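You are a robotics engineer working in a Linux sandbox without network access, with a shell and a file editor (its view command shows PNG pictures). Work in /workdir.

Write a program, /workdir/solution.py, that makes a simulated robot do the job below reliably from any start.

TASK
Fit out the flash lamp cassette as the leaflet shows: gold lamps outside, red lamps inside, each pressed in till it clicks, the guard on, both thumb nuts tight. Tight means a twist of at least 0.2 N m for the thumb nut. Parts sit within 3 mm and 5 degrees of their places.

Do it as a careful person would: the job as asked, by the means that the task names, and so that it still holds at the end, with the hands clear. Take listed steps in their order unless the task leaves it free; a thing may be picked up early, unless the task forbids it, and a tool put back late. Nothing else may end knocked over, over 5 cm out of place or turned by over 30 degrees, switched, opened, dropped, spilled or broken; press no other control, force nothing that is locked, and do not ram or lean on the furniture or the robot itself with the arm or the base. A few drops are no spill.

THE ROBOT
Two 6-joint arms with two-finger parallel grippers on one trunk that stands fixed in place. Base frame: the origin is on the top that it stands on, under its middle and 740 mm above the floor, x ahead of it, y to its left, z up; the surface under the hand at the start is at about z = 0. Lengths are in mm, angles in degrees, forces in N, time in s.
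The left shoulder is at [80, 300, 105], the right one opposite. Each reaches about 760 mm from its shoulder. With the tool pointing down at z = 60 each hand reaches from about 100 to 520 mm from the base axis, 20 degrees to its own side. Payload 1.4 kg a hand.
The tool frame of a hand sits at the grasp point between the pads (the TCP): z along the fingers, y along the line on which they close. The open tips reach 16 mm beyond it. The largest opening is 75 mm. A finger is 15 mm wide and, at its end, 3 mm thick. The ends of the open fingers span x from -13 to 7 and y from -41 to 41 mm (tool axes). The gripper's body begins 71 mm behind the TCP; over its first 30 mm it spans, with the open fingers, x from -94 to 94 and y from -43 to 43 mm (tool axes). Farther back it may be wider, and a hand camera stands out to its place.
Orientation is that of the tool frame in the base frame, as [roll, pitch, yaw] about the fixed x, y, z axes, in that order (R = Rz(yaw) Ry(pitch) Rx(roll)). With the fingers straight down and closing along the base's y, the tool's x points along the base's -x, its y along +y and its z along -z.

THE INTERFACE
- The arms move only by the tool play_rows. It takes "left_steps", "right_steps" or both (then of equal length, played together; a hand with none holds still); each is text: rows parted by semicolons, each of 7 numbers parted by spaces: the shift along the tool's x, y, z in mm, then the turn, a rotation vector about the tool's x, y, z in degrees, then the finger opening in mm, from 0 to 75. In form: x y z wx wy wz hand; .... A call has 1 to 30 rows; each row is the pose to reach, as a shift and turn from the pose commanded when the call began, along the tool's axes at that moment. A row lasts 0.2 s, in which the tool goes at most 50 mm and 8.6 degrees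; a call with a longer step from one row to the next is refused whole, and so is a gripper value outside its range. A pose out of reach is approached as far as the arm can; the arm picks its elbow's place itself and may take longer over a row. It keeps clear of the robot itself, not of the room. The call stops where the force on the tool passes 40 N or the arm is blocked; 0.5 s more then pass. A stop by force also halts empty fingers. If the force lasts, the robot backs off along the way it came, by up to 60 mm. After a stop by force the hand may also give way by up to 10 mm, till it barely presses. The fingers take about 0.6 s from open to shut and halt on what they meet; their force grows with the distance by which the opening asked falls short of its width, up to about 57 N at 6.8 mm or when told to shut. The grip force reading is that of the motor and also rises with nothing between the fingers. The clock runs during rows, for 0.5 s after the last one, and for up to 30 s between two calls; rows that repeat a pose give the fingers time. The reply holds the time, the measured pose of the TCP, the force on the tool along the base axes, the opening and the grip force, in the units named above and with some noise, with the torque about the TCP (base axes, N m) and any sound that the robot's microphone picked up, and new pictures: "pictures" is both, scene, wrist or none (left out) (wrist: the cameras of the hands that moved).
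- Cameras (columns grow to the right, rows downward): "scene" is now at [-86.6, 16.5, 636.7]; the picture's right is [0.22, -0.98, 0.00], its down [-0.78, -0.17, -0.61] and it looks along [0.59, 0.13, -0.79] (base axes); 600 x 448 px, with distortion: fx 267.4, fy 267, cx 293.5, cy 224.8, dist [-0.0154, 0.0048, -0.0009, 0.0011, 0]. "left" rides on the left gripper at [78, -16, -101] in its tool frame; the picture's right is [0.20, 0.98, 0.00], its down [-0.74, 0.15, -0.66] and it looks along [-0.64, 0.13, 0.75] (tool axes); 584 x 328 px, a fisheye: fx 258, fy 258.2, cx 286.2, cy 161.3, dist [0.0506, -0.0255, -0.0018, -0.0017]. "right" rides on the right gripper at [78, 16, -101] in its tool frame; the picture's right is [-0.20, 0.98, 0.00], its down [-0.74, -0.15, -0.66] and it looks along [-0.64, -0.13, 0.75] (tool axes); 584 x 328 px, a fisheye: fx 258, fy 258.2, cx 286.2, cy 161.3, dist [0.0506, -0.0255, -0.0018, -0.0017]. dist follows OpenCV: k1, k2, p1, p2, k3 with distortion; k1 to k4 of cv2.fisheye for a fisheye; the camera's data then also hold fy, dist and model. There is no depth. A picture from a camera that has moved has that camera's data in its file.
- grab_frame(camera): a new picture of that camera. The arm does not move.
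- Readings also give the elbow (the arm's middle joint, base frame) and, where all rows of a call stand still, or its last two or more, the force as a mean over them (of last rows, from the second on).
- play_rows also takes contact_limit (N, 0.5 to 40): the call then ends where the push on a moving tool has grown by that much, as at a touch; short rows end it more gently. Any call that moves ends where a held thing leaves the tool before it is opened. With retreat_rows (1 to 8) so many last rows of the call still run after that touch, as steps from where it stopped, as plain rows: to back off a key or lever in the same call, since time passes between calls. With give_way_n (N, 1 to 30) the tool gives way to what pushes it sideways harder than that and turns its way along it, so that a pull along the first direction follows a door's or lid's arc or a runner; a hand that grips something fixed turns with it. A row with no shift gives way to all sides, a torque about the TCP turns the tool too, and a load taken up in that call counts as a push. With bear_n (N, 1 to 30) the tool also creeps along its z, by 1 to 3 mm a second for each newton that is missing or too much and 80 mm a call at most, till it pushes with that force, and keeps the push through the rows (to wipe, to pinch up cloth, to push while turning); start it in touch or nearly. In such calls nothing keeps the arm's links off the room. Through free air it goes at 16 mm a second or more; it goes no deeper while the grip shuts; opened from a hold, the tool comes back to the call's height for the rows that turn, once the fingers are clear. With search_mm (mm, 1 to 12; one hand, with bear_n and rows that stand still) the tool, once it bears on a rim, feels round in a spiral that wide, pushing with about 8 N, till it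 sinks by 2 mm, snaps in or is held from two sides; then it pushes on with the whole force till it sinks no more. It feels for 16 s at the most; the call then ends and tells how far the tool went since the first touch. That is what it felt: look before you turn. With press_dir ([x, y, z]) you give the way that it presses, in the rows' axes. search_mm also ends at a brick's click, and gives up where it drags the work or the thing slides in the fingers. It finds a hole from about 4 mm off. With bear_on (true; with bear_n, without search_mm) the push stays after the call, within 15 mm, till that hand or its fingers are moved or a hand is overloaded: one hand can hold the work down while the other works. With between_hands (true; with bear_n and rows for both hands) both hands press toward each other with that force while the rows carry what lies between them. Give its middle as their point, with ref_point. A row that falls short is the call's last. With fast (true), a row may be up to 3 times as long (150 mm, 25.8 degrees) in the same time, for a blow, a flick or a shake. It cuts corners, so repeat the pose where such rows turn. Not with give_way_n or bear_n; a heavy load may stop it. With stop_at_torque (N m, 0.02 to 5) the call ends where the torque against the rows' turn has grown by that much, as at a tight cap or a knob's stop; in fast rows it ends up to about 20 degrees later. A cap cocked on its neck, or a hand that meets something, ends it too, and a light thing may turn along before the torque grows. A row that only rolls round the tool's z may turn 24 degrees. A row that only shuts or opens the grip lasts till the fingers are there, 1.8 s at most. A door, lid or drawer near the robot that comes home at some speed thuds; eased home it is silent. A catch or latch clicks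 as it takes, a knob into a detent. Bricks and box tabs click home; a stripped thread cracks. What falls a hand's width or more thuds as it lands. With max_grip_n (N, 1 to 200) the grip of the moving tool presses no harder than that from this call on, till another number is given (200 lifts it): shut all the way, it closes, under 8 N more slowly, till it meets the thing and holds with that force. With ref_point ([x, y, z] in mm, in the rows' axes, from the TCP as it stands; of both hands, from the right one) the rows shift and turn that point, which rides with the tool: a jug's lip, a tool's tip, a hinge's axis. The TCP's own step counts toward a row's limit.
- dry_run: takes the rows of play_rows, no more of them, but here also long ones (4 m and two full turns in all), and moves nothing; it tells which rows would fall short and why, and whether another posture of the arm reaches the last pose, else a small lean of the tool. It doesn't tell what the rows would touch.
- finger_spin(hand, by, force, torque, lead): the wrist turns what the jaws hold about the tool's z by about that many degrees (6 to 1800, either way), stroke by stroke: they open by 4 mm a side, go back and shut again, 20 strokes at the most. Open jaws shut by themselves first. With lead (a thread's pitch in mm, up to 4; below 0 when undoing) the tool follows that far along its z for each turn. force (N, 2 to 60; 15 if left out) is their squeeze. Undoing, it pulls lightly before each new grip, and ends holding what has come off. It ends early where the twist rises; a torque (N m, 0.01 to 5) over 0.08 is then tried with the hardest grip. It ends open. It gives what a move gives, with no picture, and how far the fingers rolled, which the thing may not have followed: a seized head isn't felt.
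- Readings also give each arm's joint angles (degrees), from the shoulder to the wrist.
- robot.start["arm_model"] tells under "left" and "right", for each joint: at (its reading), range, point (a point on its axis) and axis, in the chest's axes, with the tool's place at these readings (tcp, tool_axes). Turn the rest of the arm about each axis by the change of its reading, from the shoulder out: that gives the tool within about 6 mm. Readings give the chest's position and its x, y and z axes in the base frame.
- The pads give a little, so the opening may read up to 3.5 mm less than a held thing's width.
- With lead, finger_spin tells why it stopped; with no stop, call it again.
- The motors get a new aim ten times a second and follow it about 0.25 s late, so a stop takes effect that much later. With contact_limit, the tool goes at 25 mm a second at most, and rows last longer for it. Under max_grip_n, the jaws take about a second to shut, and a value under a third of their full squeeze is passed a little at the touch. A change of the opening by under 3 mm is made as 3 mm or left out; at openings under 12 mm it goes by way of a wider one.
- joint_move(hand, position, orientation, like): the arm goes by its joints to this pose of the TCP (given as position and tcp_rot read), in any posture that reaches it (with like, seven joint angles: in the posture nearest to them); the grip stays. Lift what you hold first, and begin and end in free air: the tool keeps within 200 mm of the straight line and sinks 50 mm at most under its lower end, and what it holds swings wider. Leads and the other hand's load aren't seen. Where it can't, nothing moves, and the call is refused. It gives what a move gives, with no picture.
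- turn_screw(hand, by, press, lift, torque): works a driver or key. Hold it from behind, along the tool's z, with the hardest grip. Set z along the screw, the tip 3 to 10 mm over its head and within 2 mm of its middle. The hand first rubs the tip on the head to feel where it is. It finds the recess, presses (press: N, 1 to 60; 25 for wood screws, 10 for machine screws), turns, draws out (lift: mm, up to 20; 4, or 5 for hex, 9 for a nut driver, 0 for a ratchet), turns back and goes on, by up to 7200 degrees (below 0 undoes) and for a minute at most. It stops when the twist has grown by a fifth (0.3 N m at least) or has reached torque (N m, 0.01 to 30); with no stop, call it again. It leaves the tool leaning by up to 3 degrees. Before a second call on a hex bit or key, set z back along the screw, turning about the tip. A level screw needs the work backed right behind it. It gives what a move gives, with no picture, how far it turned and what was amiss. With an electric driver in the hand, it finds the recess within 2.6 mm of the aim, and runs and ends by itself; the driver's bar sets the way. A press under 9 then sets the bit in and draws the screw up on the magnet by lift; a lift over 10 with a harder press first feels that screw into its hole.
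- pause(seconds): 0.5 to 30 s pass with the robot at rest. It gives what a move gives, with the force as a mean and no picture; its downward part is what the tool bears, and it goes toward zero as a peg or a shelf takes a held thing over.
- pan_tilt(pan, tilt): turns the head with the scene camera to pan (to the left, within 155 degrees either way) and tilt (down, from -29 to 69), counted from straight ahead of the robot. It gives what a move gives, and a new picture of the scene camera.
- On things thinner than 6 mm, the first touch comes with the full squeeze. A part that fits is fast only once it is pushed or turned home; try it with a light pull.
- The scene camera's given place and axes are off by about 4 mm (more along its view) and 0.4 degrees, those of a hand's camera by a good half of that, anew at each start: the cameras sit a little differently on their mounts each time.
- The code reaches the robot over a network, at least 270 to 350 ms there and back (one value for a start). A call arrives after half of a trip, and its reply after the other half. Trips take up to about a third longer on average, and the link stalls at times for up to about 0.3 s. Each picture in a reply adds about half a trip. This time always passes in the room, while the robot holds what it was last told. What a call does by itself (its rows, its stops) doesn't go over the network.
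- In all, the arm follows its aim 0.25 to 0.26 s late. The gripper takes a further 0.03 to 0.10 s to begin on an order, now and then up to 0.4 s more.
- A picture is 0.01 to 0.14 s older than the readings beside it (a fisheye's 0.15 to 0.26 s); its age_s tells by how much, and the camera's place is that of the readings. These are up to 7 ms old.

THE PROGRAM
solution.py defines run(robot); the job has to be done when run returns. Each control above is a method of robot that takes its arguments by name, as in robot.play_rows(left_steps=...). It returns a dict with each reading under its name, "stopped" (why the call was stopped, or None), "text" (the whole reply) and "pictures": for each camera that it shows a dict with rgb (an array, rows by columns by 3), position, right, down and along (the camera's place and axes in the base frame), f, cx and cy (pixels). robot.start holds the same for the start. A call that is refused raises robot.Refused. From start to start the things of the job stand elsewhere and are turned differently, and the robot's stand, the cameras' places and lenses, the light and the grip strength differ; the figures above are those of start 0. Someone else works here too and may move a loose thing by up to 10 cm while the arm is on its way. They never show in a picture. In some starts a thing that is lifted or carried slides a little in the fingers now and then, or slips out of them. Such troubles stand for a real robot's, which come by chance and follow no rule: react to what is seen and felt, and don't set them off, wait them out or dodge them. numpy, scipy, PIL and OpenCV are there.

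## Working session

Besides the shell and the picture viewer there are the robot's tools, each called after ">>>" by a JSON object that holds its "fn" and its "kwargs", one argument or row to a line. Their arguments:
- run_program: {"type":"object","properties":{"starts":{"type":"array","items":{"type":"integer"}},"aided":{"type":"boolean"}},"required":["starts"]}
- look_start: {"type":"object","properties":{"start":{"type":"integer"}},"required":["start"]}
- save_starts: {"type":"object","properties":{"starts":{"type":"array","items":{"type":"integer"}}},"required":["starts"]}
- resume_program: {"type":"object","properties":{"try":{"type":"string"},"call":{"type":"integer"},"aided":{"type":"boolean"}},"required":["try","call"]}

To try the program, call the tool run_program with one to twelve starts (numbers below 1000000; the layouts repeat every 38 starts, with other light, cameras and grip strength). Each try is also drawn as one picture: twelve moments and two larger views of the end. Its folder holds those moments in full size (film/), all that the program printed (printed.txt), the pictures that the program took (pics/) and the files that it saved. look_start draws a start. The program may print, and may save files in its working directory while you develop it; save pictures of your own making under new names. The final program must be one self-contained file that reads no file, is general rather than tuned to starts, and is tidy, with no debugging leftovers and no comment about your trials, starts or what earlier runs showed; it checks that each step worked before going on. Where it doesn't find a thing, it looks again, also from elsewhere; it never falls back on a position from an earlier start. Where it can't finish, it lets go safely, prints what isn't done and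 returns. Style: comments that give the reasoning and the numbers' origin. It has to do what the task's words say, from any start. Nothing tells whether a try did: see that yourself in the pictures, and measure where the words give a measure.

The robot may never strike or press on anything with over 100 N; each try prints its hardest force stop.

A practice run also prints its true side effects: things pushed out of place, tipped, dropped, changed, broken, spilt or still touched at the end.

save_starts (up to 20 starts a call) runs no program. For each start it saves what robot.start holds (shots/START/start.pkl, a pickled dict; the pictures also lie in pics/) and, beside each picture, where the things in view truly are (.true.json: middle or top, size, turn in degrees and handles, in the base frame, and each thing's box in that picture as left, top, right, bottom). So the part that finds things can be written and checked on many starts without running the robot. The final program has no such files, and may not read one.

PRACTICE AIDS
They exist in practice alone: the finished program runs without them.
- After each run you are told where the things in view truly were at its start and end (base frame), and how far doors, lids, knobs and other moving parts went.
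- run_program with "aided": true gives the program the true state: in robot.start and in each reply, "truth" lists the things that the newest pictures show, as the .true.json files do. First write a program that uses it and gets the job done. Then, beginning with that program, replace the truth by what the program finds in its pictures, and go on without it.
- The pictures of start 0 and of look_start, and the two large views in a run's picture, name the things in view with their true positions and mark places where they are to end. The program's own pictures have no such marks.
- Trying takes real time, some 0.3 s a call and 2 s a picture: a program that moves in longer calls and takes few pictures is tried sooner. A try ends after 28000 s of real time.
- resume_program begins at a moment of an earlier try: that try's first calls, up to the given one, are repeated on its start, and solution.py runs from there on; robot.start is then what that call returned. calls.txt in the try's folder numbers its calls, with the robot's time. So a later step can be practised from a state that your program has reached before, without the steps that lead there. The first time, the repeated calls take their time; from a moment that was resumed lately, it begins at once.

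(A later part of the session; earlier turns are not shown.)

View /workdir/v/a.png

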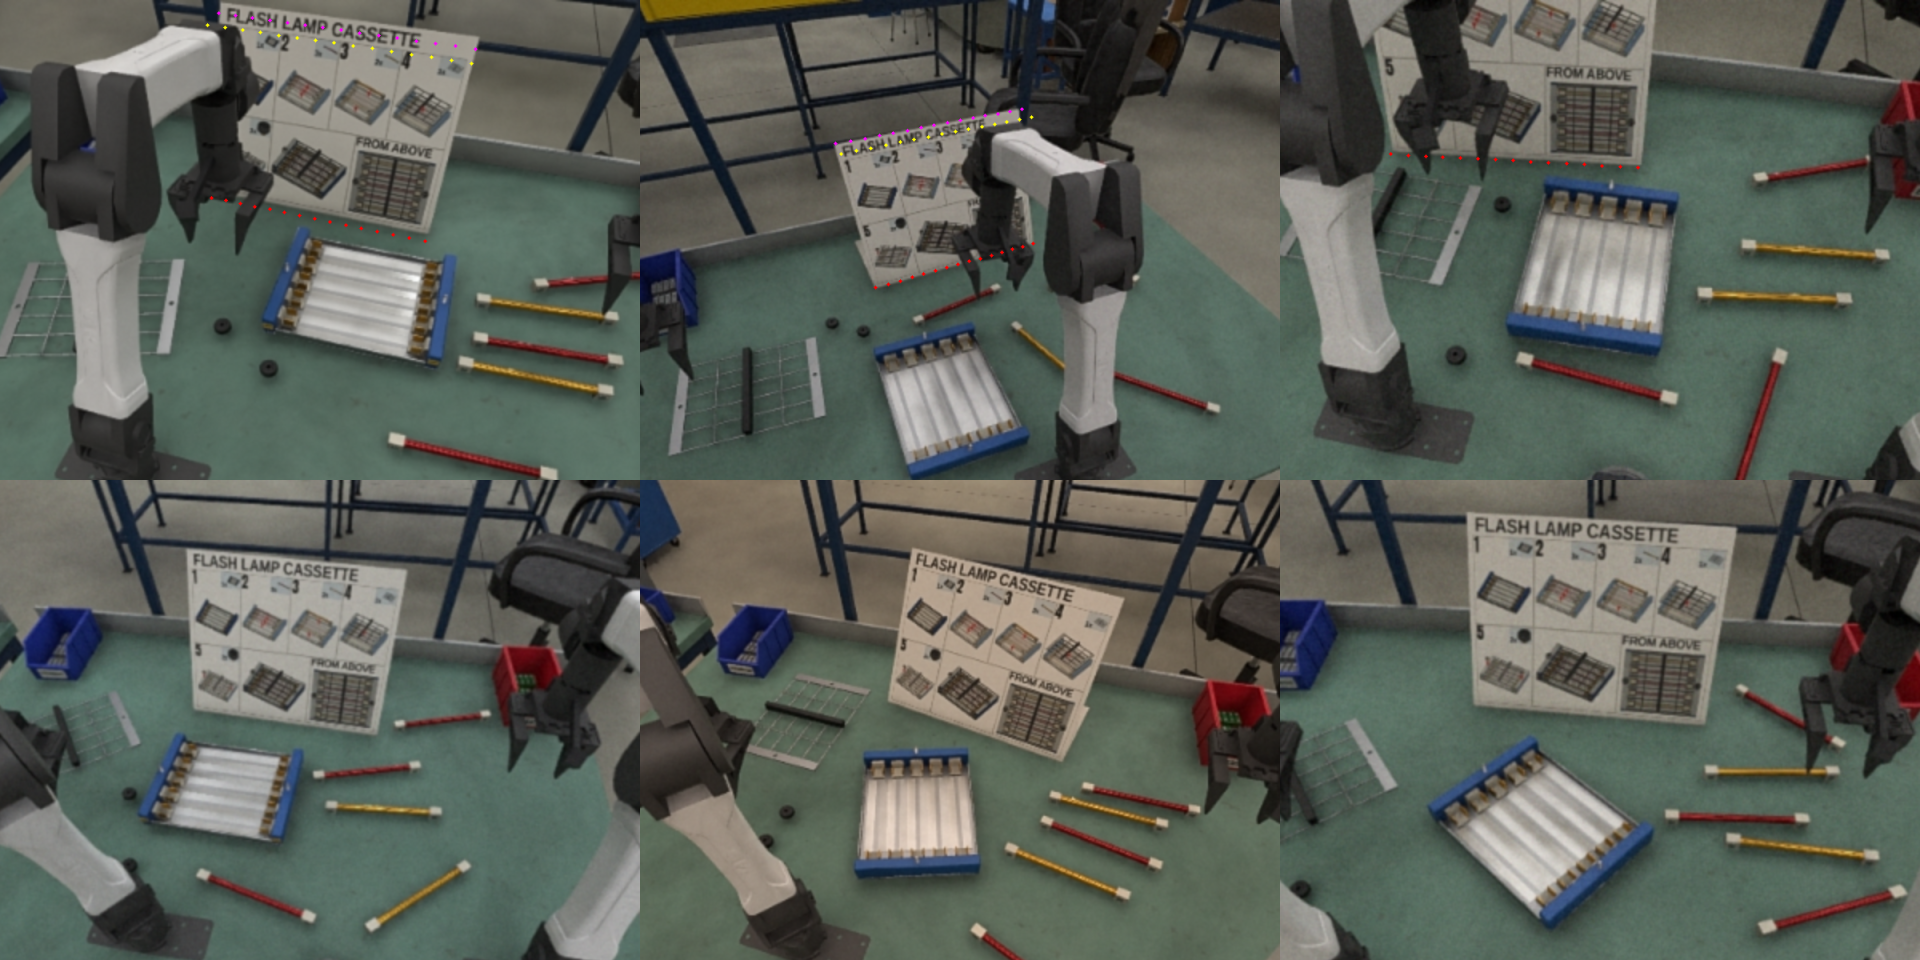

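```bash
cd /workdir; wc -l src/*.py dev/*.py; cat src/a_geometry.py src/b_shapes.py
```

```text
    96 src/a_geometry.py
   138 src/b_shapes.py
   173 src/c_vision.py
    75 src/d_linkage.py
   139 src/e_filter.py
    59 src/f_arm.py
   127 src/g_motion.py
    38 dev/arm0.py
    48 dev/ba.py
    88 dev/ba2.py
    44 dev/cas0.py
    46 dev/devtools.py
     9 dev/draw.py
    31 dev/e1.py
    42 dev/e2.py
    25 dev/e3.py
    22 dev/e4.py
    64 dev/edge0.py
    19 dev/fake.py
    28 dev/fitdims.py
    45 dev/kin.py
    24 dev/kin2.py
     7 dev/km.py
    15 dev/lib.py
    14 dev/mont.py
    19 dev/t1.py
    25 dev/t10.py
    18 dev/t11.py
    24 dev/t12.py
    13 dev/t13.py
     9 dev/t14.py
    14 dev/t15.py
    13 dev/t16.py
     8 dev/t17.py
    10 dev/t18.py
    36 dev/t19.py
    36 dev/t2.py
    11 dev/t20.py
    26 dev/t21.py
    35 dev/t22.py
    33 dev/t23.py
    17 dev/t24.py
     7 dev/t25.py
    12 dev/t26.py
    11 dev/t27.py
    13 dev/t28.py
    13 dev/t29.py
    59 dev/t3.py
    14 dev/t30.py
    13 dev/t4.py
    16 dev/t5.py
    36 dev/t6.py
    50 dev/t7.py
    56 dev/t8.py
    62 dev/t9.py
    28 dev/vis0.py
    39 dev/x1.py
    65 dev/x2.py
    71 dev/x3.py
    12 dev/x4.py
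    14 dev/x5.py
    47 dev/x_common.py
  2401 total
"""Fit out the flash lamp cassette: red lamps, gold lamps, guard, thumb nuts.

The arms' readings are some degrees off, while the parts have about a millimetre
of play. So every picture is matched, edge by edge, with 3-D models of the parts,
and one Kalman filter learns from these matches both where the parts are and how
each arm errs. A part is steered home with it and its seat in the same picture.

Units: mm, degrees, N. A pose is a 4 x 4 matrix. A "read" pose is one as the
motors tell it; all others are true poses in the base frame.
"""
import itertools

import cv2
import numpy as np
from scipy.ndimage import map_coordinates
from scipy.spatial import ConvexHull
from scipy.spatial.transform import Rotation


class Trouble(Exception):
    """A step did not work; the text says what was seen or felt."""


# ---------------------------------------------------------------- geometry
# These helpers take single values as well as stacks of them.

X, Y, Z = np.eye(3)


def turn(vector):
    """Rotation matrix of a rotation vector in degrees."""
    vector = np.asarray(vector, float)
    flat = Rotation.from_rotvec(vector.reshape(-1, 3), degrees=True).as_matrix()
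    return flat.reshape(vector.shape + (3,))


def pose(place=(0, 0, 0), rotation=np.eye(3)):
    place, rotation = np.asarray(place, float), np.asarray(rotation, float)
    out = np.zeros(np.broadcast_shapes(place.shape[:-1], rotation.shape[:-2]) + (4, 4))
    out[..., :3, :3], out[..., :3, 3], out[..., 3, 3] = rotation, place, 1
    return out


def flat_pose(x, y, z, yaw):
    return pose([x, y, z], turn(Z * yaw))


def inverse(frame):
    return np.linalg.inv(frame)


def carry(frame, points):
    """Points (n x 3) given in a frame, seen from outside that frame."""
    return points @ np.swapaxes(frame[..., :3, :3], -1, -2) + frame[..., None, :3, 3]


def nudge(six):
    """Pose from a shift and a rotation vector."""
    six = np.asarray(six, float)
    return pose(six[..., :3], turn(six[..., 3:]))


def gap(start, end):
    """Shift and rotation vector that lead from one pose to another, in the first one's axes."""
    step = inverse(start) @ end
    vector = Rotation.from_matrix(step[..., :3, :3].reshape(-1, 3, 3)).as_rotvec(degrees=True)
    return np.concatenate([step[..., :3, 3], vector.reshape(step.shape[:-2] + (3,))], -1)


def about(point, vector):
    """The motion that turns the world by a rotation vector about a point."""
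    return pose(point, turn(vector)) @ pose(-np.asarray(point, float))


def raised(frame, height):
    return pose(np.multiply.outer(height, Z)) @ frame


def heading(vector):
    return np.degrees(np.arctan2(vector[..., 1], vector[..., 0]))


def length(vector):
    return np.linalg.norm(vector, axis=-1)


def unit(vector):
    return vector / (length(vector)[..., None] + 1e-9)


def ramp(value, zero, one):
    return np.clip((value - zero) / (one - zero), 0, 1)


def grid(*axes):
    return np.array(list(itertools.product(*axes)), float)


# ---------------------------------------------------------------- the parts' shapes
# Sizes were measured from the hand cameras' pictures. In every part's own frame
# x runs along the lamps and z is up; z = 0 is its underside, for a lamp its axis.

SLOT_PITCH = 38.0
SEAT_Z = 24.0           # axis of a lamp that has clicked in
BAR_TOP = 40.0          # the blue end bars, on which the guard lies
STUD_X, STUD_TOP = 125.0, 54.0
LAMP_HALF, CAP_X, CAP_HALF_WIDTH, CAP_HALF_HEIGHT, TUBE_RADIUS = 108.0, 87.6, 8.0, 9.0, 5.5
STRIP_TOP, HANDLE_HALF, HANDLE_TOP = 4.0, 7.0, 20.0
NUT_RADIUS, NUT_TOP, COLLAR_TOP = 13.5, 18.0, 7.2
TIP = 16.0              # the fingers reach this far beyond the TCP
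ENDS = (-1, 1)


def box(xs, ys, zs, round_off=0.0):
    """Corners of a box, or points on one with rounded edges."""
    if not round_off:
        return grid(xs, ys, zs)
    core = grid(*[(min(span) + round_off, max(span) - round_off) for span in (xs, ys, zs)])
    ball = grid(*[(-1, 0, 1)] * 3)
    return (core[:, None] + round_off * unit(ball)).reshape(-1, 3)


def drum(radius, zs, x=0.0, sides=20):
    angles = np.linspace(0, 2 * np.pi, sides, endpoint=False)
    return np.array([(x + radius * np.cos(a), radius * np.sin(a), z) for a in angles for z in zs])


class Shape:
    """Convex pieces as (colour class, points). The outlines of the sharp ones are sought in
    the pictures; the rough ones only hide other pieces or lie behind them."""

    def __init__(self, sharp, rough=()):
        self.colours = np.array([colour for colour, _ in (*sharp, *rough)])
        self.pieces = [points for _, points in (*sharp, *rough)]
        planes, edges = [], []
        for number, points in enumerate(self.pieces):
            hull = ConvexHull(points)
            planes.append(np.unique(hull.equations.round(5), axis=0))
            for face, neighbours in enumerate(hull.neighbors if number < len(sharp) else ()):
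                for other in neighbours[neighbours > face]:
                    normals = hull.equations[[face, other], :3]
                    if normals[0] @ normals[1] < 0.9999:
                        ends = np.intersect1d(hull.simplices[face], hull.simplices[other])
                        edges.append([*points[ends], *normals, [number] * 3])
        self.first_plane = np.cumsum([0] + [len(p) for p in planes[:-1]])
        self.planes = np.concatenate(planes)
        self.edges = np.array(edges).reshape(-1, 5, 3)

    def outline(self, eye, spacing):
        """Points on the pieces' outlines as seen from the eye, `spacing` radians apart,
        with the outward direction and the piece's number at each."""
        start, end, one, two, piece = self.edges.transpose(1, 0, 2)
        on_rim = ((eye - start) * one).sum(1) * ((eye - start) * two).sum(1) < 0
        sight = (start + end) / 2 - eye
        seen_length = on_rim * length(np.cross(end - start, sight)) / length(sight) ** 2
        marks = np.cumsum(seen_length)
        steps = np.arange(spacing / 2, marks[-1], spacing)
        edge = np.searchsorted(marks, steps)
        along = (start - end)[edge]
        points = end[edge] + along * ((marks[edge] - steps) / seen_length[edge])[:, None]
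        outward = unit(np.cross(along, points - eye))
        outward *= np.sign((outward * (one + two)[edge]).sum(1))[:, None]
        return points, outward, piece[edge, 0].astype(int)

    def hit(self, eye, points):
        """What the rays from the eye through the points meet first: how far on
        (1 is at the point, inf is nothing) and its colour class."""
        slope = (points - eye).astype(np.float32) @ self.planes[:, :3].T.astype(np.float32)
        slope[np.abs(slope) < 1e-6] = 1e-6
        cross = -(self.planes @ np.append(eye, 1)).astype(np.float32) / slope
        enter = np.maximum.reduceat(np.where(slope < 0, cross, 0), self.first_plane, axis=1)
        leave = np.minimum.reduceat(np.where(slope > 0, cross, np.inf), self.first_plane, axis=1)
        depth = np.where(leave > enter, enter, np.inf)
        return depth.min(1), self.colours[depth.argmin(1)]


def cassette_shape():
    section = [(8.7, 15.3), (10.9, 15.3), (8.7, 22.6), (9.8, 26.5), (11.5, 28.8)]    # a flared brass leaf
    sharp, rough = [], [box((-135, 135), (-103, 103), (0, 9))]
    for end in ENDS:
        bar = box((115.2 * end, 135 * end), (-104, 104), (0, BAR_TOP), 2.2)
        bar[bar[:, 2] < 9.5, 2] = 9.5       # below this lies the grey base
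        sharp.append(("blue", bar))
        rough.append(drum(3, (BAR_TOP, STUD_TOP), STUD_X * end, 8))
        rough.append(box((-115, 115), (102 * end, 104 * end), (0, 30)))
        for y in SLOT_PITCH * np.arange(-2, 3):
            rough.append(box((86 * end, 114 * end), (y - 12, y + 12), (0, 15)))
            rough.append(box((109 * end, 114 * end), (y - 11, y + 11), (0, 26)))
            for side in ENDS:
                leaf = [(x * end, y + out * side, z) for x in (90.2, 106.2) for out, z in section]
                sharp.append(("gold", np.array(leaf)))
    return Shape(sharp, [("pale", points) for points in rough])


def lamp_shape(colour):
    tube = drum(TUBE_RADIUS, (-CAP_X, CAP_X), sides=16)[:, ::-1]
    caps = [box((CAP_X * end, LAMP_HALF * end), (-CAP_HALF_WIDTH, CAP_HALF_WIDTH),
                (-CAP_HALF_HEIGHT, CAP_HALF_HEIGHT), 1.2) for end in ENDS]
    return Shape([(colour, tube)] + [("pale", cap) for cap in caps])


def guard_shape():
    sharp = [("dark", box((-HANDLE_HALF, HANDLE_HALF), (-98, 98), (STRIP_TOP, HANDLE_TOP), 2.3))]
    rough = [("pale", box((-115, 115), (y - 1, y + 1), (1, 3))) for y in SLOT_PITCH * np.arange(-2.5, 3)]
    for end in ENDS:
        # Only a strip's top looks pale: its polished sides mirror the table.
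        sharp.append(("pale", box((115 * end, 135.2 * end), (-98, 98), (STRIP_TOP - 0.1, STRIP_TOP))))
        rough.append(("table", box((115.2 * end, 134.8 * end), (-97.8, 97.8), (0, STRIP_TOP - 0.2))))
        sharp.append(("hole", drum(3.9, (STRIP_TOP, STRIP_TOP + 0.1), STUD_X * end, 12)))
        rough.append(("pale", box((60 * end - 1, 60 * end + 1), (-96, 96), (3, 5))))
    return Shape(sharp, rough)


def nut_shape():
    head = np.concatenate([drum(NUT_RADIUS, (COLLAR_TOP, NUT_TOP - 1.4), sides=24),
                           drum(NUT_RADIUS - 1.4, [NUT_TOP], sides=24)])
    return Shape([("dark", head)], [("gold", drum(6, (0, COLLAR_TOP), sides=10))])


def finger_shape(side):
    """One finger, in the tool's axes, with its inner face at y = 0. Its tip is exact, to
    find the camera's place by; the rest, and the gripper's body, only mask the picture."""
    def slab(*levels):
        return np.concatenate([grid((back, front), (inner * side, outer * side), [z])
                               for z, back, front, inner, outer in levels])
    return Shape([("dark", slab((15.5, -4.5, 6, 0, 2.75), (-8.5, -25.75, 5.5, 0, 7.5)))],
                 [("dark", slab((-8.5, -26, 6, 0, 8), (-30, -46, 6, 0, 17))),
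                  ("dark", slab((-30, -46, 6, 0, 17), (-50, -62, 7, 0, 29), (-75, -94, 7, 0, 30))),
                  ("dark", slab((-69, -94, 8, -60, 30), (-110, -94, 8, -60, 30)))])


SHAPES = {"cassette": cassette_shape(), "red": lamp_shape("red"), "gold": lamp_shape("gold"),
          "guard": guard_shape(), "nut": nut_shape()}
FINGERS = {side: finger_shape(side) for side in ENDS}
```

```bash
cd /workdir; cat src/c_vision.py src/d_linkage.py
```

```text
# ---------------------------------------------------------------- pictures

TABLE_RGB = np.array([80.0, 100.0, 89.0])   # the green top in a camera without a cast


class View:
    """One picture: its lens, its colour classes and, as a function of the filter's
    state, the camera's pose. `masks` are (shape, pose in the camera's axes) of the hand."""

    def __init__(self, picture, camera, state, masks=(), table=TABLE_RGB):
        self.camera, self.masks = camera, masks
        self.rgb = picture["rgb"].astype(np.float32)
        self.focal = np.array([picture["f"], picture["fy"]])
        self.middle = np.array([picture["cx"], picture["cy"]])
        self.dist, self.fisheye = picture["dist"], picture["model"] == "fisheye"
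        self.usable = self._usable_pixels()
        self.table = self._table_colour(camera(state), table)
        self.classes = self._classes(cv2.GaussianBlur(self.rgb, (0, 0), 0.6) * TABLE_RGB / self.table)

    def pixels(self, points):
        """Picture positions of points given in the camera's axes (OpenCV's two lens models)."""
        side, depth, k = points[..., :2], points[..., 2], self.dist
        if self.fisheye:
            angle = np.arctan2(length(side), depth)
            a2 = np.minimum(angle, 1.4) ** 2
            spot = unit(side) * (angle * (1 + a2 * (k[0] + a2 * (k[1] + a2 * (k[2] + a2 * k[3])))))[..., None]
        else:
            spot = np.clip(side / np.maximum(depth, 1)[..., None], -2, 2)
            r2 = (spot ** 2).sum(-1, keepdims=True)
            skew = np.array([k[3], k[2]])
            spot = spot * (1 + r2 * (k[0] + r2 * (k[1] + r2 * k[4])) + 2 * (spot @ skew)[..., None]) + r2 * skew
        return spot * self.focal + self.middle

    @staticmethod
    def sample(image, pixels):
        return map_coordinates(image, [pixels[..., 1], pixels[..., 0]], order=1)

    def _usable_pixels(self):
        """All but the rim, the fisheye's black corners and what the hand covers."""
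        rows, columns = np.indices(self.rgb.shape[:2])
        usable = np.zeros(rows.shape, np.float32)
        usable[3:-3, 3:-3] = 1
        if self.fisheye:
            usable[np.hypot(columns - self.middle[0], rows - self.middle[1]) > 280] = 0
        for shape, frame in self.masks:
            for points in shape.pieces:
                # Straight edges bend in a fisheye, so their middles are projected too.
                middles = ((points[:, None] + points) / 2).reshape(-1, 3)
                outline = cv2.convexHull(self.pixels(carry(frame, middles)).round().astype(np.int32))
                cv2.fillConvexPoly(usable, outline, 0)
        return usable

    def _table_colour(self, camera, otherwise):
        """Cast and exposure differ, so the greenish pixels that fall on the table set the white."""
        spots = self.pixels(carry(inverse(camera), grid(range(100, 620, 12), range(-450, 560, 12), [0])))
        spots = spots[self.sample(self.usable, spots) > 0.5].astype(int)
        colours = cv2.blur(self.rgb, (5, 5))[spots[:, 1], spots[:, 0]] + 1
        red, green, blue = np.log(colours).T
        excess = green - (red + blue) / 2       # 0.16 on the table under any cast, near 0 on grey
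        on_table = (excess > 0.11) & (excess < 0.3) & (np.abs(red - blue) < 0.6) & (colours[:, 1] > 50)
        return np.median(colours[on_table], axis=0) if on_table.sum() > 100 else otherwise

    @staticmethod
    def _classes(rgb):
        """How well each pixel fits each colour class, from 0 to 1. The limits lie between the
        parts' colours: log(G/R), log(G/B) is (0.2, 0.1) on the table, (-1.5, -0.1) on a red
        lamp, (-0.3, 1.2) on brass or a gold lamp, (0.6, -0.6) on a bar and about 0 on grey."""
        red, green, blue = np.moveaxis(np.log(rgb + 8), -1, 0)
        level = rgb.mean(-1) / TABLE_RGB.mean()
        out = {"blue": ramp(blue - red, 0.35, 0.8) * ramp(blue - green, 0.05, 0.3),
               "gold": ramp(green - blue, 0.2, 0.6) * ramp(red - green, 0.9, 0.6) * ramp(red - blue, 0.1, 0.4),
               "red": ramp(red - green, 0.1, 0.6) * ramp(green - blue, 0.6, 0.3)}
        plain = 1 - np.maximum.reduce(list(out.values()))
        out["table"] = plain * ramp(green - red, 0.07, 0.15) * ramp(level, 0.4, 0.55) * ramp(level, 1.8, 1.5)
        out["dark"] = plain * ramp(level, 0.85, 0.55) * (1 - out["table"])
        out["pale"] = plain * ramp(level, 0.6, 0.9) * (1 - out["table"])
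        out["hole"] = 1 - out["pale"]
        return out

    def edges(self, spots, outward, colours, reach):
        """Seek where each spot's colour class ends, within its reach in pixels along its outward
        direction. Gives the distances and which of them were found."""
        most = np.ceil(reach.max(initial=1))
        steps = np.arange(-most - 1.5, most + 1.6, 0.5)
        lines = spots[:, None] + outward[:, None] * steps[:, None]
        profile = np.zeros(lines.shape[:2])
        for colour in set(colours):
            profile[colours == colour] = self.sample(self.classes[colour], lines[colours == colour])
        away = np.abs(steps[3:-3]) / reach[:, None]
        drop = (profile[:, :-6] - profile[:, 6:]) * (away <= 1)
        best = (drop - 0.2 * away).argmax(1)
        distance = steps[3:-3][best]
        # To a fraction of a pixel, the edge is where the colour is half way between its sides.
        across = np.arange(-2, 2.1, 0.5)
        for _ in range(2):
            lines = spots[:, None] + outward[:, None] * (distance[:, None] + across)[..., None]
            rgb = np.stack([self.sample(self.rgb[..., c], lines) for c in range(3)], -1)
            rgb -= rgb[:, -1:]
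            inner = np.clip((rgb * rgb[:, :1]).sum(2) / ((rgb[:, :1] ** 2).sum(2) + 1e-6), 0, 1)
            distance = distance + np.clip(0.25 * (inner[:, 1:] + inner[:, :-1]).sum(1) - 2, -1, 1)
        return distance, drop[np.arange(len(best)), best] > 0.4

    def plan_view(self, camera, xs, ys, z, colour):
        """A colour class laid on a level plane: 1 for it, -1 against it, 0 where unseen."""
        points = np.stack(np.broadcast_arrays(xs[:, None], ys[None], float(z)), -1)
        spots = self.pixels(carry(inverse(camera), points)).astype(np.float32)
        evidence = ((2 * self.classes[colour] - 1) * self.usable).astype(np.float32)
        return cv2.remap(evidence, spots[..., 0], spots[..., 1], cv2.INTER_LINEAR)


def mirrored(xs, ys):
    return np.unique(np.concatenate([grid(xs, ys) * signs for signs in grid(ENDS, ENDS)]), axis=0)


def circle(radius, count):
    return drum(radius, [0], sides=count)[:, :2]


def lamp_pattern(colour):
    return [(0.35, colour, 1, mirrored(range(6, 84, 12), [0])),
            (0.30, "pale", 5, mirrored((93, 98, 103), [0])),
            (0.20, "table", 0, mirrored(range(10, 80, 20), [14])),
            (0.15, "table", 0, mirrored([124], (0, 6)))]


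# What a part looks like from above: (weight, colour class, height, spots). A weight below
# zero wants the class absent. The weights of a pattern add up to 1, a perfect score.
PATTERNS = {
    "red": lamp_pattern("red"),
    "gold": lamp_pattern("gold"),
    "cassette": [(0.30, "blue", 38, mirrored((119, 131), range(10, 80, 15))),
                 (0.20, "blue", 38, mirrored((119, 125, 131), (90, 99))),
                 (-0.15, "blue", 38, mirrored((119, 125, 131), (112, 120))),
                 (-0.15, "blue", 42, mirrored((108, 142), range(10, 100, 20))),
                 (-0.20, "table", 20, mirrored(range(10, 80, 20), range(10, 100, 20)))],
    "guard": [(0.30, "dark", 15, mirrored([0], range(6, 95, 11))),
              (0.35, "pale", 1, mirrored((119, 131), range(10, 95, 14))),
              (0.20, "table", 1, mirrored((32, 85, 105), (0, 38, 76))),
              (0.15, "table", 1, np.concatenate([mirrored([143], range(10, 95, 28)), mirrored((0, 125), [112])]))],
    "nut": [(0.5, "dark", 14, np.concatenate([circle(5, 4), circle(10, 8)])),
            (0.5, "table", 14, circle(24, 16))],
}


def search(view, camera, kind, level, low, high, count=1, step=3.0):
    """The best matches of a part's pattern between two corners, its frame at height `level`,
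    as (score, pose), best first."""
    pattern = PATTERNS[kind]
    radius = max(length(spots).max() for *_, spots in pattern)
    rim = int(radius / step) + 1
    xs, ys = (np.arange(low[i] - rim * step, high[i] + rim * step, step) for i in (0, 1))
    layers = [view.plan_view(camera, xs, ys, level + z, colour) * (weight / len(spots))
              for weight, colour, z, spots in pattern]
    rows, columns = len(xs) - 2 * rim, len(ys) - 2 * rim
    best, best_yaw = np.full((rows, columns), -1, np.float32), np.zeros((rows, columns))
    for yaw in [0] if kind == "nut" else np.arange(0, 180, 2.0):
        score = np.zeros_like(best)
        for layer, (*_, spots) in zip(layers, pattern):
            for i, j in (spots @ turn(Z * yaw)[:2, :2].T / step).round().astype(int) + rim:
                score += layer[i:i + rows, j:j + columns]
        best_yaw[score > best] = yaw
        best = np.maximum(best, score)
    found = []
    for _ in range(count):
        i, j = np.unravel_index(best.argmax(), best.shape)
        found.append((float(best[i, j]), flat_pose(xs[i + rim], ys[j + rim], level, best_yaw[i, j])))
        # Strike out the weaker matches of the same part: those centred on its outline.
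        spots = grid(xs[rim:rim + rows], ys[rim:rim + columns], [level])
        near = np.abs(carry(inverse(found[-1][1]), spots)[:, :2]) < (max(radius, 24), 20)
        best[near.all(1).reshape(best.shape)] = -1
    return found


# ---------------------------------------------------------------- an arm's geometry

class Linkage:
    """One arm as robot.start["arm_model"] gives it: base turn, three parallel pitch joints,
    wrist yaw and roll. (The model's third joint is locked.)"""

    JOINTS = [0, 1, 3, 4, 5, 6]
    SQUARE = np.array([0.0, 0, 90, 0, 90, 0])    # upper arm upright, all beyond it level

    def __init__(self, start, side):
        model, chest = start["arm_model"][side], np.array(start["chest position"], float)
        self.limits, self.at, self.points, axes = (
            np.array(model[key], float)[self.JOINTS] for key in ("range", "at", "point", "axis"))
        self.points, self.axes = self.points + chest, unit(axes)
        self.tool = pose(model["tcp"] + chest, Rotation.from_matrix(np.array(model["tool_axes"]).T).as_matrix())
        # Restate the model in the square posture, where all axes lie along the base frame's.
        points, axes = self.joint_lines(self.SQUARE)
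        tool = self.forward(self.SQUARE)
        self.at, self.points, self.axes = self.SQUARE, points, axes.round()
        self.tool = pose(tool[:3, 3], tool[:3, :3].round())
        self.foot = points[0] * (1, 1, 0)
        self.points[:5, 1], self.points[4:, 2] = self.foot[1], points[3, 2]
        self.points[5], self.points[2, 0] = self.points[4], points[1, 0]
        self.shoulder, self.upper, self.fore, self.link = np.diff(
            [self.foot, *self.points[1:5]], axis=0)[:, ::2]
        self.hand = (self.tool[:3, 3] - self.points[4]) @ self.tool[:3, :3]

    def _motions(self, angles):
        motions = [np.eye(4)]
        for point, axis, angle in zip(self.points, self.axes, np.moveaxis(angles - self.at, -1, 0)):
            motions.append(motions[-1] @ about(point, np.multiply.outer(angle, axis)))
        return motions

    def forward(self, angles):
        return self._motions(angles)[-1] @ self.tool

    def joint_lines(self, angles):
        motions = np.array(self._motions(angles)[:6])
        return (carry(motions, self.points[:, None])[:, 0],
                (motions[:, :3, :3] @ self.axes[..., None])[..., 0])

    def solve(self, tool):
        """Joint angles for tool poses, elbow up; not numbers where out of reach."""
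        axes = tool[..., :3, :3]
        wrist = tool[..., :3, 3] - axes @ self.hand - self.foot
        out = unit(wrist * (1, 1, 0))
        fingers = axes[..., 2]
        swing = np.arcsin(np.clip((fingers * np.cross(Z, out)).sum(-1), -1, 1))
        dip = np.arctan2(-fingers[..., 2], (fingers * out).sum(-1))
        ahead = length(wrist[..., :2]) - self.link[0] * np.cos(dip) - self.shoulder[0]
        above = wrist[..., 2] + self.link[0] * np.sin(dip) - self.shoulder[1]
        span, upper, fore = np.hypot(ahead, above), length(self.upper), length(self.fore)
        with np.errstate(invalid="ignore"):
            shoulder = np.arctan2(ahead, above) - np.arccos((upper ** 2 + span ** 2 - fore ** 2) / (2 * upper * span))
            elbow = np.arccos((span ** 2 - upper ** 2 - fore ** 2) / (2 * upper * fore))
        elbow = elbow + np.arctan2(self.fore[1], self.fore[0]) - np.pi / 2
        back = out * np.sin(dip)[..., None] + np.multiply.outer(np.cos(dip), Z)
        roll = np.arctan2((axes[..., 1] * back).sum(-1), -(axes[..., 0] * back).sum(-1))
        angles = np.stack([np.radians(heading(out)), shoulder, elbow, dip - shoulder - elbow, swing, roll], -1)
        return self.SQUARE + np.degrees(angles) * self.axes.sum(1)

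    def room(self, angles):
        """Degrees left to the nearest joint limit."""
        return np.nan_to_num(np.minimum(angles - self.limits[:, 0], self.limits[:, 1] - angles).min(-1), nan=-99)

    def weight_torques(self, angles):
        """Rough torque of the links' weight about each joint in N m, to which the sag is proportional."""
        points, axes = self.joint_lines(angles)
        hand = carry(self.forward(angles), np.array([[-25, 0, -80]]))[0]
        masses = [(1, 1.4, points[1:3].mean(0)), (2, 1.0, points[2:4].mean(0)),
                  (3, 0.45, points[3:5].mean(0)), (4, 0.4, points[5]), (5, 0.75, hand)]
        return sum(np.where(np.arange(6) <= joint, (np.cross(at - points, -Z) * axes).sum(1), 0) * kg * 0.0098
                   for joint, kg, at in masses)
```

```bash
cd /workdir; cat src/e_filter.py src/f_arm.py
```

```text
# ---------------------------------------------------------------- the filter

class Filter:
    """Mean and covariance of all that is estimated, in blocks of numbers."""

    def __init__(self):
        self.x, self.cov = np.zeros(0), np.zeros((0, 0))

    def add(self, spread, mean=0.0):
        block = slice(len(self.x), len(self.x) + len(spread))
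        self.x = np.append(self.x, np.broadcast_to(mean, len(spread)))
        self.cov = np.pad(self.cov, (0, len(spread)))
        self.loosen(block, spread)
        return block

    def loosen(self, block, spread, keep=1.0):
        """Keep a share of what is known of a block, and add new doubt."""
        self.x[block] *= keep
        self.cov[block] *= keep
        self.cov[:, block] *= keep
        self.cov[block, block] += np.diag(np.square(spread))

    @staticmethod
    def linearise(function, x):
        """A pose that depends on the state, and how a change of the state nudges it."""
        poses = function(x + 0.01 * np.eye(len(x) + 1, len(x), -1))
        return poses[0], gap(poses[0], poses[1:]).T / 0.01

    def solve(self, x, rows, misses):
        """One Gauss-Newton step from x: the state that best fits the prior and
        misses + rows @ change = 0 (unit noise), and its covariance."""
        information = rows.T @ rows
        cov = self.cov @ np.linalg.inv(np.eye(len(x)) + information @ self.cov)
        return self.x + cov @ (information @ (x - self.x) - rows.T @ misses), (cov + cov.T) / 2


class Thing:
    """A part and its estimated pose, on the table or riding on a holder (an arm or another part)."""

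    def __init__(self, estimate, kind, shape=None):
        self.estimate, self.kind, self.shape = estimate, kind, shape or SHAPES[kind]
        self.block = estimate.add(np.zeros(6))
        self.frame = self.holder = None

    def put(self, frame, spread, holder=None):
        """Set its pose, in the holder's frame if it has one, and the doubt about that pose."""
        self.frame, self.holder = frame, holder
        self.estimate.loosen(self.block, spread, keep=0)

    def doubt(self, spread):
        self.estimate.loosen(self.block, spread)

    def local(self, x=None):
        return self.frame @ nudge((self.estimate.x if x is None else x)[..., self.block])

    def at(self, x=None):
        return self.holder.at(x) @ self.local(x) if self.holder else self.local(x)


def visible_outline(view, thing, others, x):
    """The points of a thing's outline that the picture should show as colour edges:
    the points, their pixels, the outward directions there and the colour classes."""
    camera = view.camera(x)
    frame = inverse(camera) @ thing.at(x)
    eye = inverse(frame)[:3, 3]
    pixel = 1 / view.focal[0]
    points, outward, piece = thing.shape.outline(eye, 3 * pixel)
    outward = outward * (length(points - eye) * pixel)[:, None]     # now about a pixel long
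    colours = thing.shape.colours[piece]
    probes = np.concatenate([points - 1.5 * outward, points + 2.5 * outward])
    depth, colour = thing.shape.hit(eye, probes)
    for other in others:
        into = inverse(other.at(x)) @ thing.at(x)
        other_depth, other_colour = other.shape.hit(carry(into, eye[None])[0], carry(into, probes))
        colour, depth = np.where(other_depth < depth, other_colour, colour), np.minimum(other_depth, depth)
    (inner, outer), outer_depth = np.split(colour, 2), depth[len(points):]
    seen = (inner == colours) & (outer_depth > 0.98) & ((outer != colours) | np.isinf(outer_depth))
    spots = view.pixels(carry(frame, points))
    across = unit(view.pixels(carry(frame, points + outward)) - spots)
    # Seen at a slant, the outward direction is no longer square to the edge; make it so.
    along = unit(view.pixels(carry(frame, points + np.cross(unit(points - eye), outward))) - spots)
    across = unit(across - along * (across * along).sum(1, keepdims=True))
    if thing.kind != "finger":
        seen &= np.minimum(*(view.sample(view.usable, spots + 3 * side * across) for side in ENDS)) > 0.9
    return points[seen], spots[seen], across[seen], colours[seen]


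def edge_rows(view, thing, points, across, x):
    """Where outline points fall in the picture at state x, and how a change of the state
    moves them across their edges."""
    frame, by_state = Filter.linearise(lambda s: inverse(view.camera(s)) @ thing.at(s), x)
    spots = view.pixels(carry(frame @ nudge(0.01 * np.eye(7, 6, -1)), points))
    return spots[0], ((spots[1:] - spots[0]) * across).sum(2).T / 0.01 @ by_state


def match(estimate, view, things, scenery, hints=()):
    """Fit the things' outlines to a picture's edges and update the filter with those that fit.
    `scenery` may hide them. `hints` are (thing, pose in the camera's axes) as a search found
    them; the fit then starts from there. Gives the things that fitted."""
    x = estimate.x.copy()
    for _ in range(3 if hints else 0):
        rows, misses = [], []
        for thing, found in hints:
            frame, by_state = estimate.linearise(lambda s: inverse(view.camera(s)) @ thing.at(s), x)
            doubt = np.array([2, 2, 8, 3, 3, 2])    # a search tells x, y and yaw better than the rest
            rows.append(by_state / doubt[:, None])
            misses.append(gap(found, frame) / doubt)
        x = estimate.solve(x, np.concatenate(rows), np.concatenate(misses))[0]
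    shares, cov = {}, estimate.cov
    for most in (10, 6, 3, 2):
        pairs = []
        for thing in things:
            others = [other for other in {*things, *scenery} if other is not thing and other.kind != "finger"]
            points, spots, across, colours = visible_outline(view, thing, others, x)
            rows = edge_rows(view, thing, points, across, x)[1]
            doubt = np.sqrt(np.maximum((rows @ estimate.cov * rows).sum(1), 0))
            distance, found = view.edges(spots, across, colours, np.minimum(2 + 2.5 * doubt, most))
            shares[thing] = (found & (np.abs(distance) < 1.2)).sum() / max(len(found), 12)
            pairs.append((thing, points[found], across[found], (spots + across * distance[:, None])[found]))
            thing.seen = (spots, across, colours, distance, found, points, shares[thing])  # DEV
        for _ in range(2):
            all_rows, all_misses = [], []
            for thing, points, across, targets in pairs:
                spots, rows = edge_rows(view, thing, points, across, x)
                misses = ((spots - targets) * across).sum(1)
                # Neighbouring points err alike: a thing's points count as 30 good to 0.5 pixels.
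                # Far ones count less, as they may belong to some other edge.
                weight = 1 / (0.5 * np.sqrt(max(len(points) / 30, 1) * (1 + (3 * misses / most) ** 2)))
                all_rows.append(rows * weight[:, None])
                all_misses.append(misses * weight)
            x, cov = estimate.solve(x, np.concatenate(all_rows), np.concatenate(all_misses))
    good = [thing for thing in things if shares[thing] >= 0.5]
    if len(good) == len(things):
        estimate.x, estimate.cov = x, cov
    elif good:
        return match(estimate, view, good, {*things, *scenery}, [hint for hint in hints if hint[0] in good])
    return good


# ---------------------------------------------------------------- an arm

# The hand cameras' usual places in the tool's axes: shift and rotation vector.
MOUNTS = {"left": (78.27, -16.11, -100.57, -34.34, -27.97, 74.70),
          "right": (78.04, 16.29, -100.92, -29.51, -36.26, 96.82)}
SLACK = np.array([0.6, 0.6, 0.6, 0.15, 0.15, 0.15])     # what the error model leaves unexplained


class ArmErrors:
    """Where an arm's tool and camera truly are, given its readings."""

    def __init__(self, start, side, estimate):
        self.side, self.estimate, self.linkage = side, estimate, Linkage(start, side)
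        self.offsets = estimate.add([3, 3, 3, 4, 3, 3])
        self.sag = estimate.add([0, 0.04, 0.05, 0.3, 0.3, 0], [0, 0.05, 0.05, 0.45, 0.45, 0])   # degrees per N m
        self.lash = estimate.add([0.06], -0.1)      # the base joint's link trails its motor
        self.stand = estimate.add([8, 4, 3, 0.6, 0.8, 0])
        self.mount = estimate.add([2, 2, 2, 0.25, 0.25, 0.25])
        self.slack = estimate.add(SLACK)
        self.fingers = [Thing(estimate, "finger", FINGERS[end]) for end in ENDS]
        self.angles, self.table = None, TABLE_RGB

    def note(self, reply, pull=0.0):
        """Take a reply's readings. `pull` is the way the base joint is being drawn, from -1 to 1."""
        self.read = pose(reply[self.side + "_position"],
                         Rotation.from_euler("xyz", reply[self.side + "_tcp_rot"], degrees=True).as_matrix())
        self.width, self.pull = reply[self.side + "_gripper_width"], pull
        angles = self.linkage.solve(self.read)
        if self.angles is not None:
            keep = np.exp(-length(angles - self.angles) / 60)
            self.estimate.loosen(self.slack, SLACK * np.sqrt(1 - keep ** 2), keep)
        self.angles, self.torques = angles, self.linkage.weight_torques(angles)
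        for end, finger in zip(ENDS, self.fingers):
            finger.put(pose(Y * end * self.width / 2), np.zeros(6), self)

    def _stand(self, x):
        return pose(self.linkage.foot) @ nudge(x[..., self.stand]) @ pose(-self.linkage.foot)

    def _joint_errors(self, x, torques):
        return x[..., self.offsets] + x[..., self.sag] * torques + x[..., self.lash] * self.pull * np.eye(6)[0]

    def at(self, x=None):
        """The tool's true pose now."""
        x = self.estimate.x if x is None else x
        tool = self.linkage.forward(self.angles + self._joint_errors(x, self.torques))
        return self._stand(x) @ tool @ nudge(x[..., self.slack])

    def camera(self, x):
        return self.at(x) @ nudge(MOUNTS[self.side]) @ nudge(x[..., self.mount])

    def view(self, picture):
        x = self.estimate.x
        into_camera = inverse(self.camera(x))
        view = View(picture, self.camera, x, [(f.shape, into_camera @ f.at()) for f in self.fingers], self.table)
        self.table = view.table
        self.estimate.loosen(self.slack, SLACK / 4)
        return view
```

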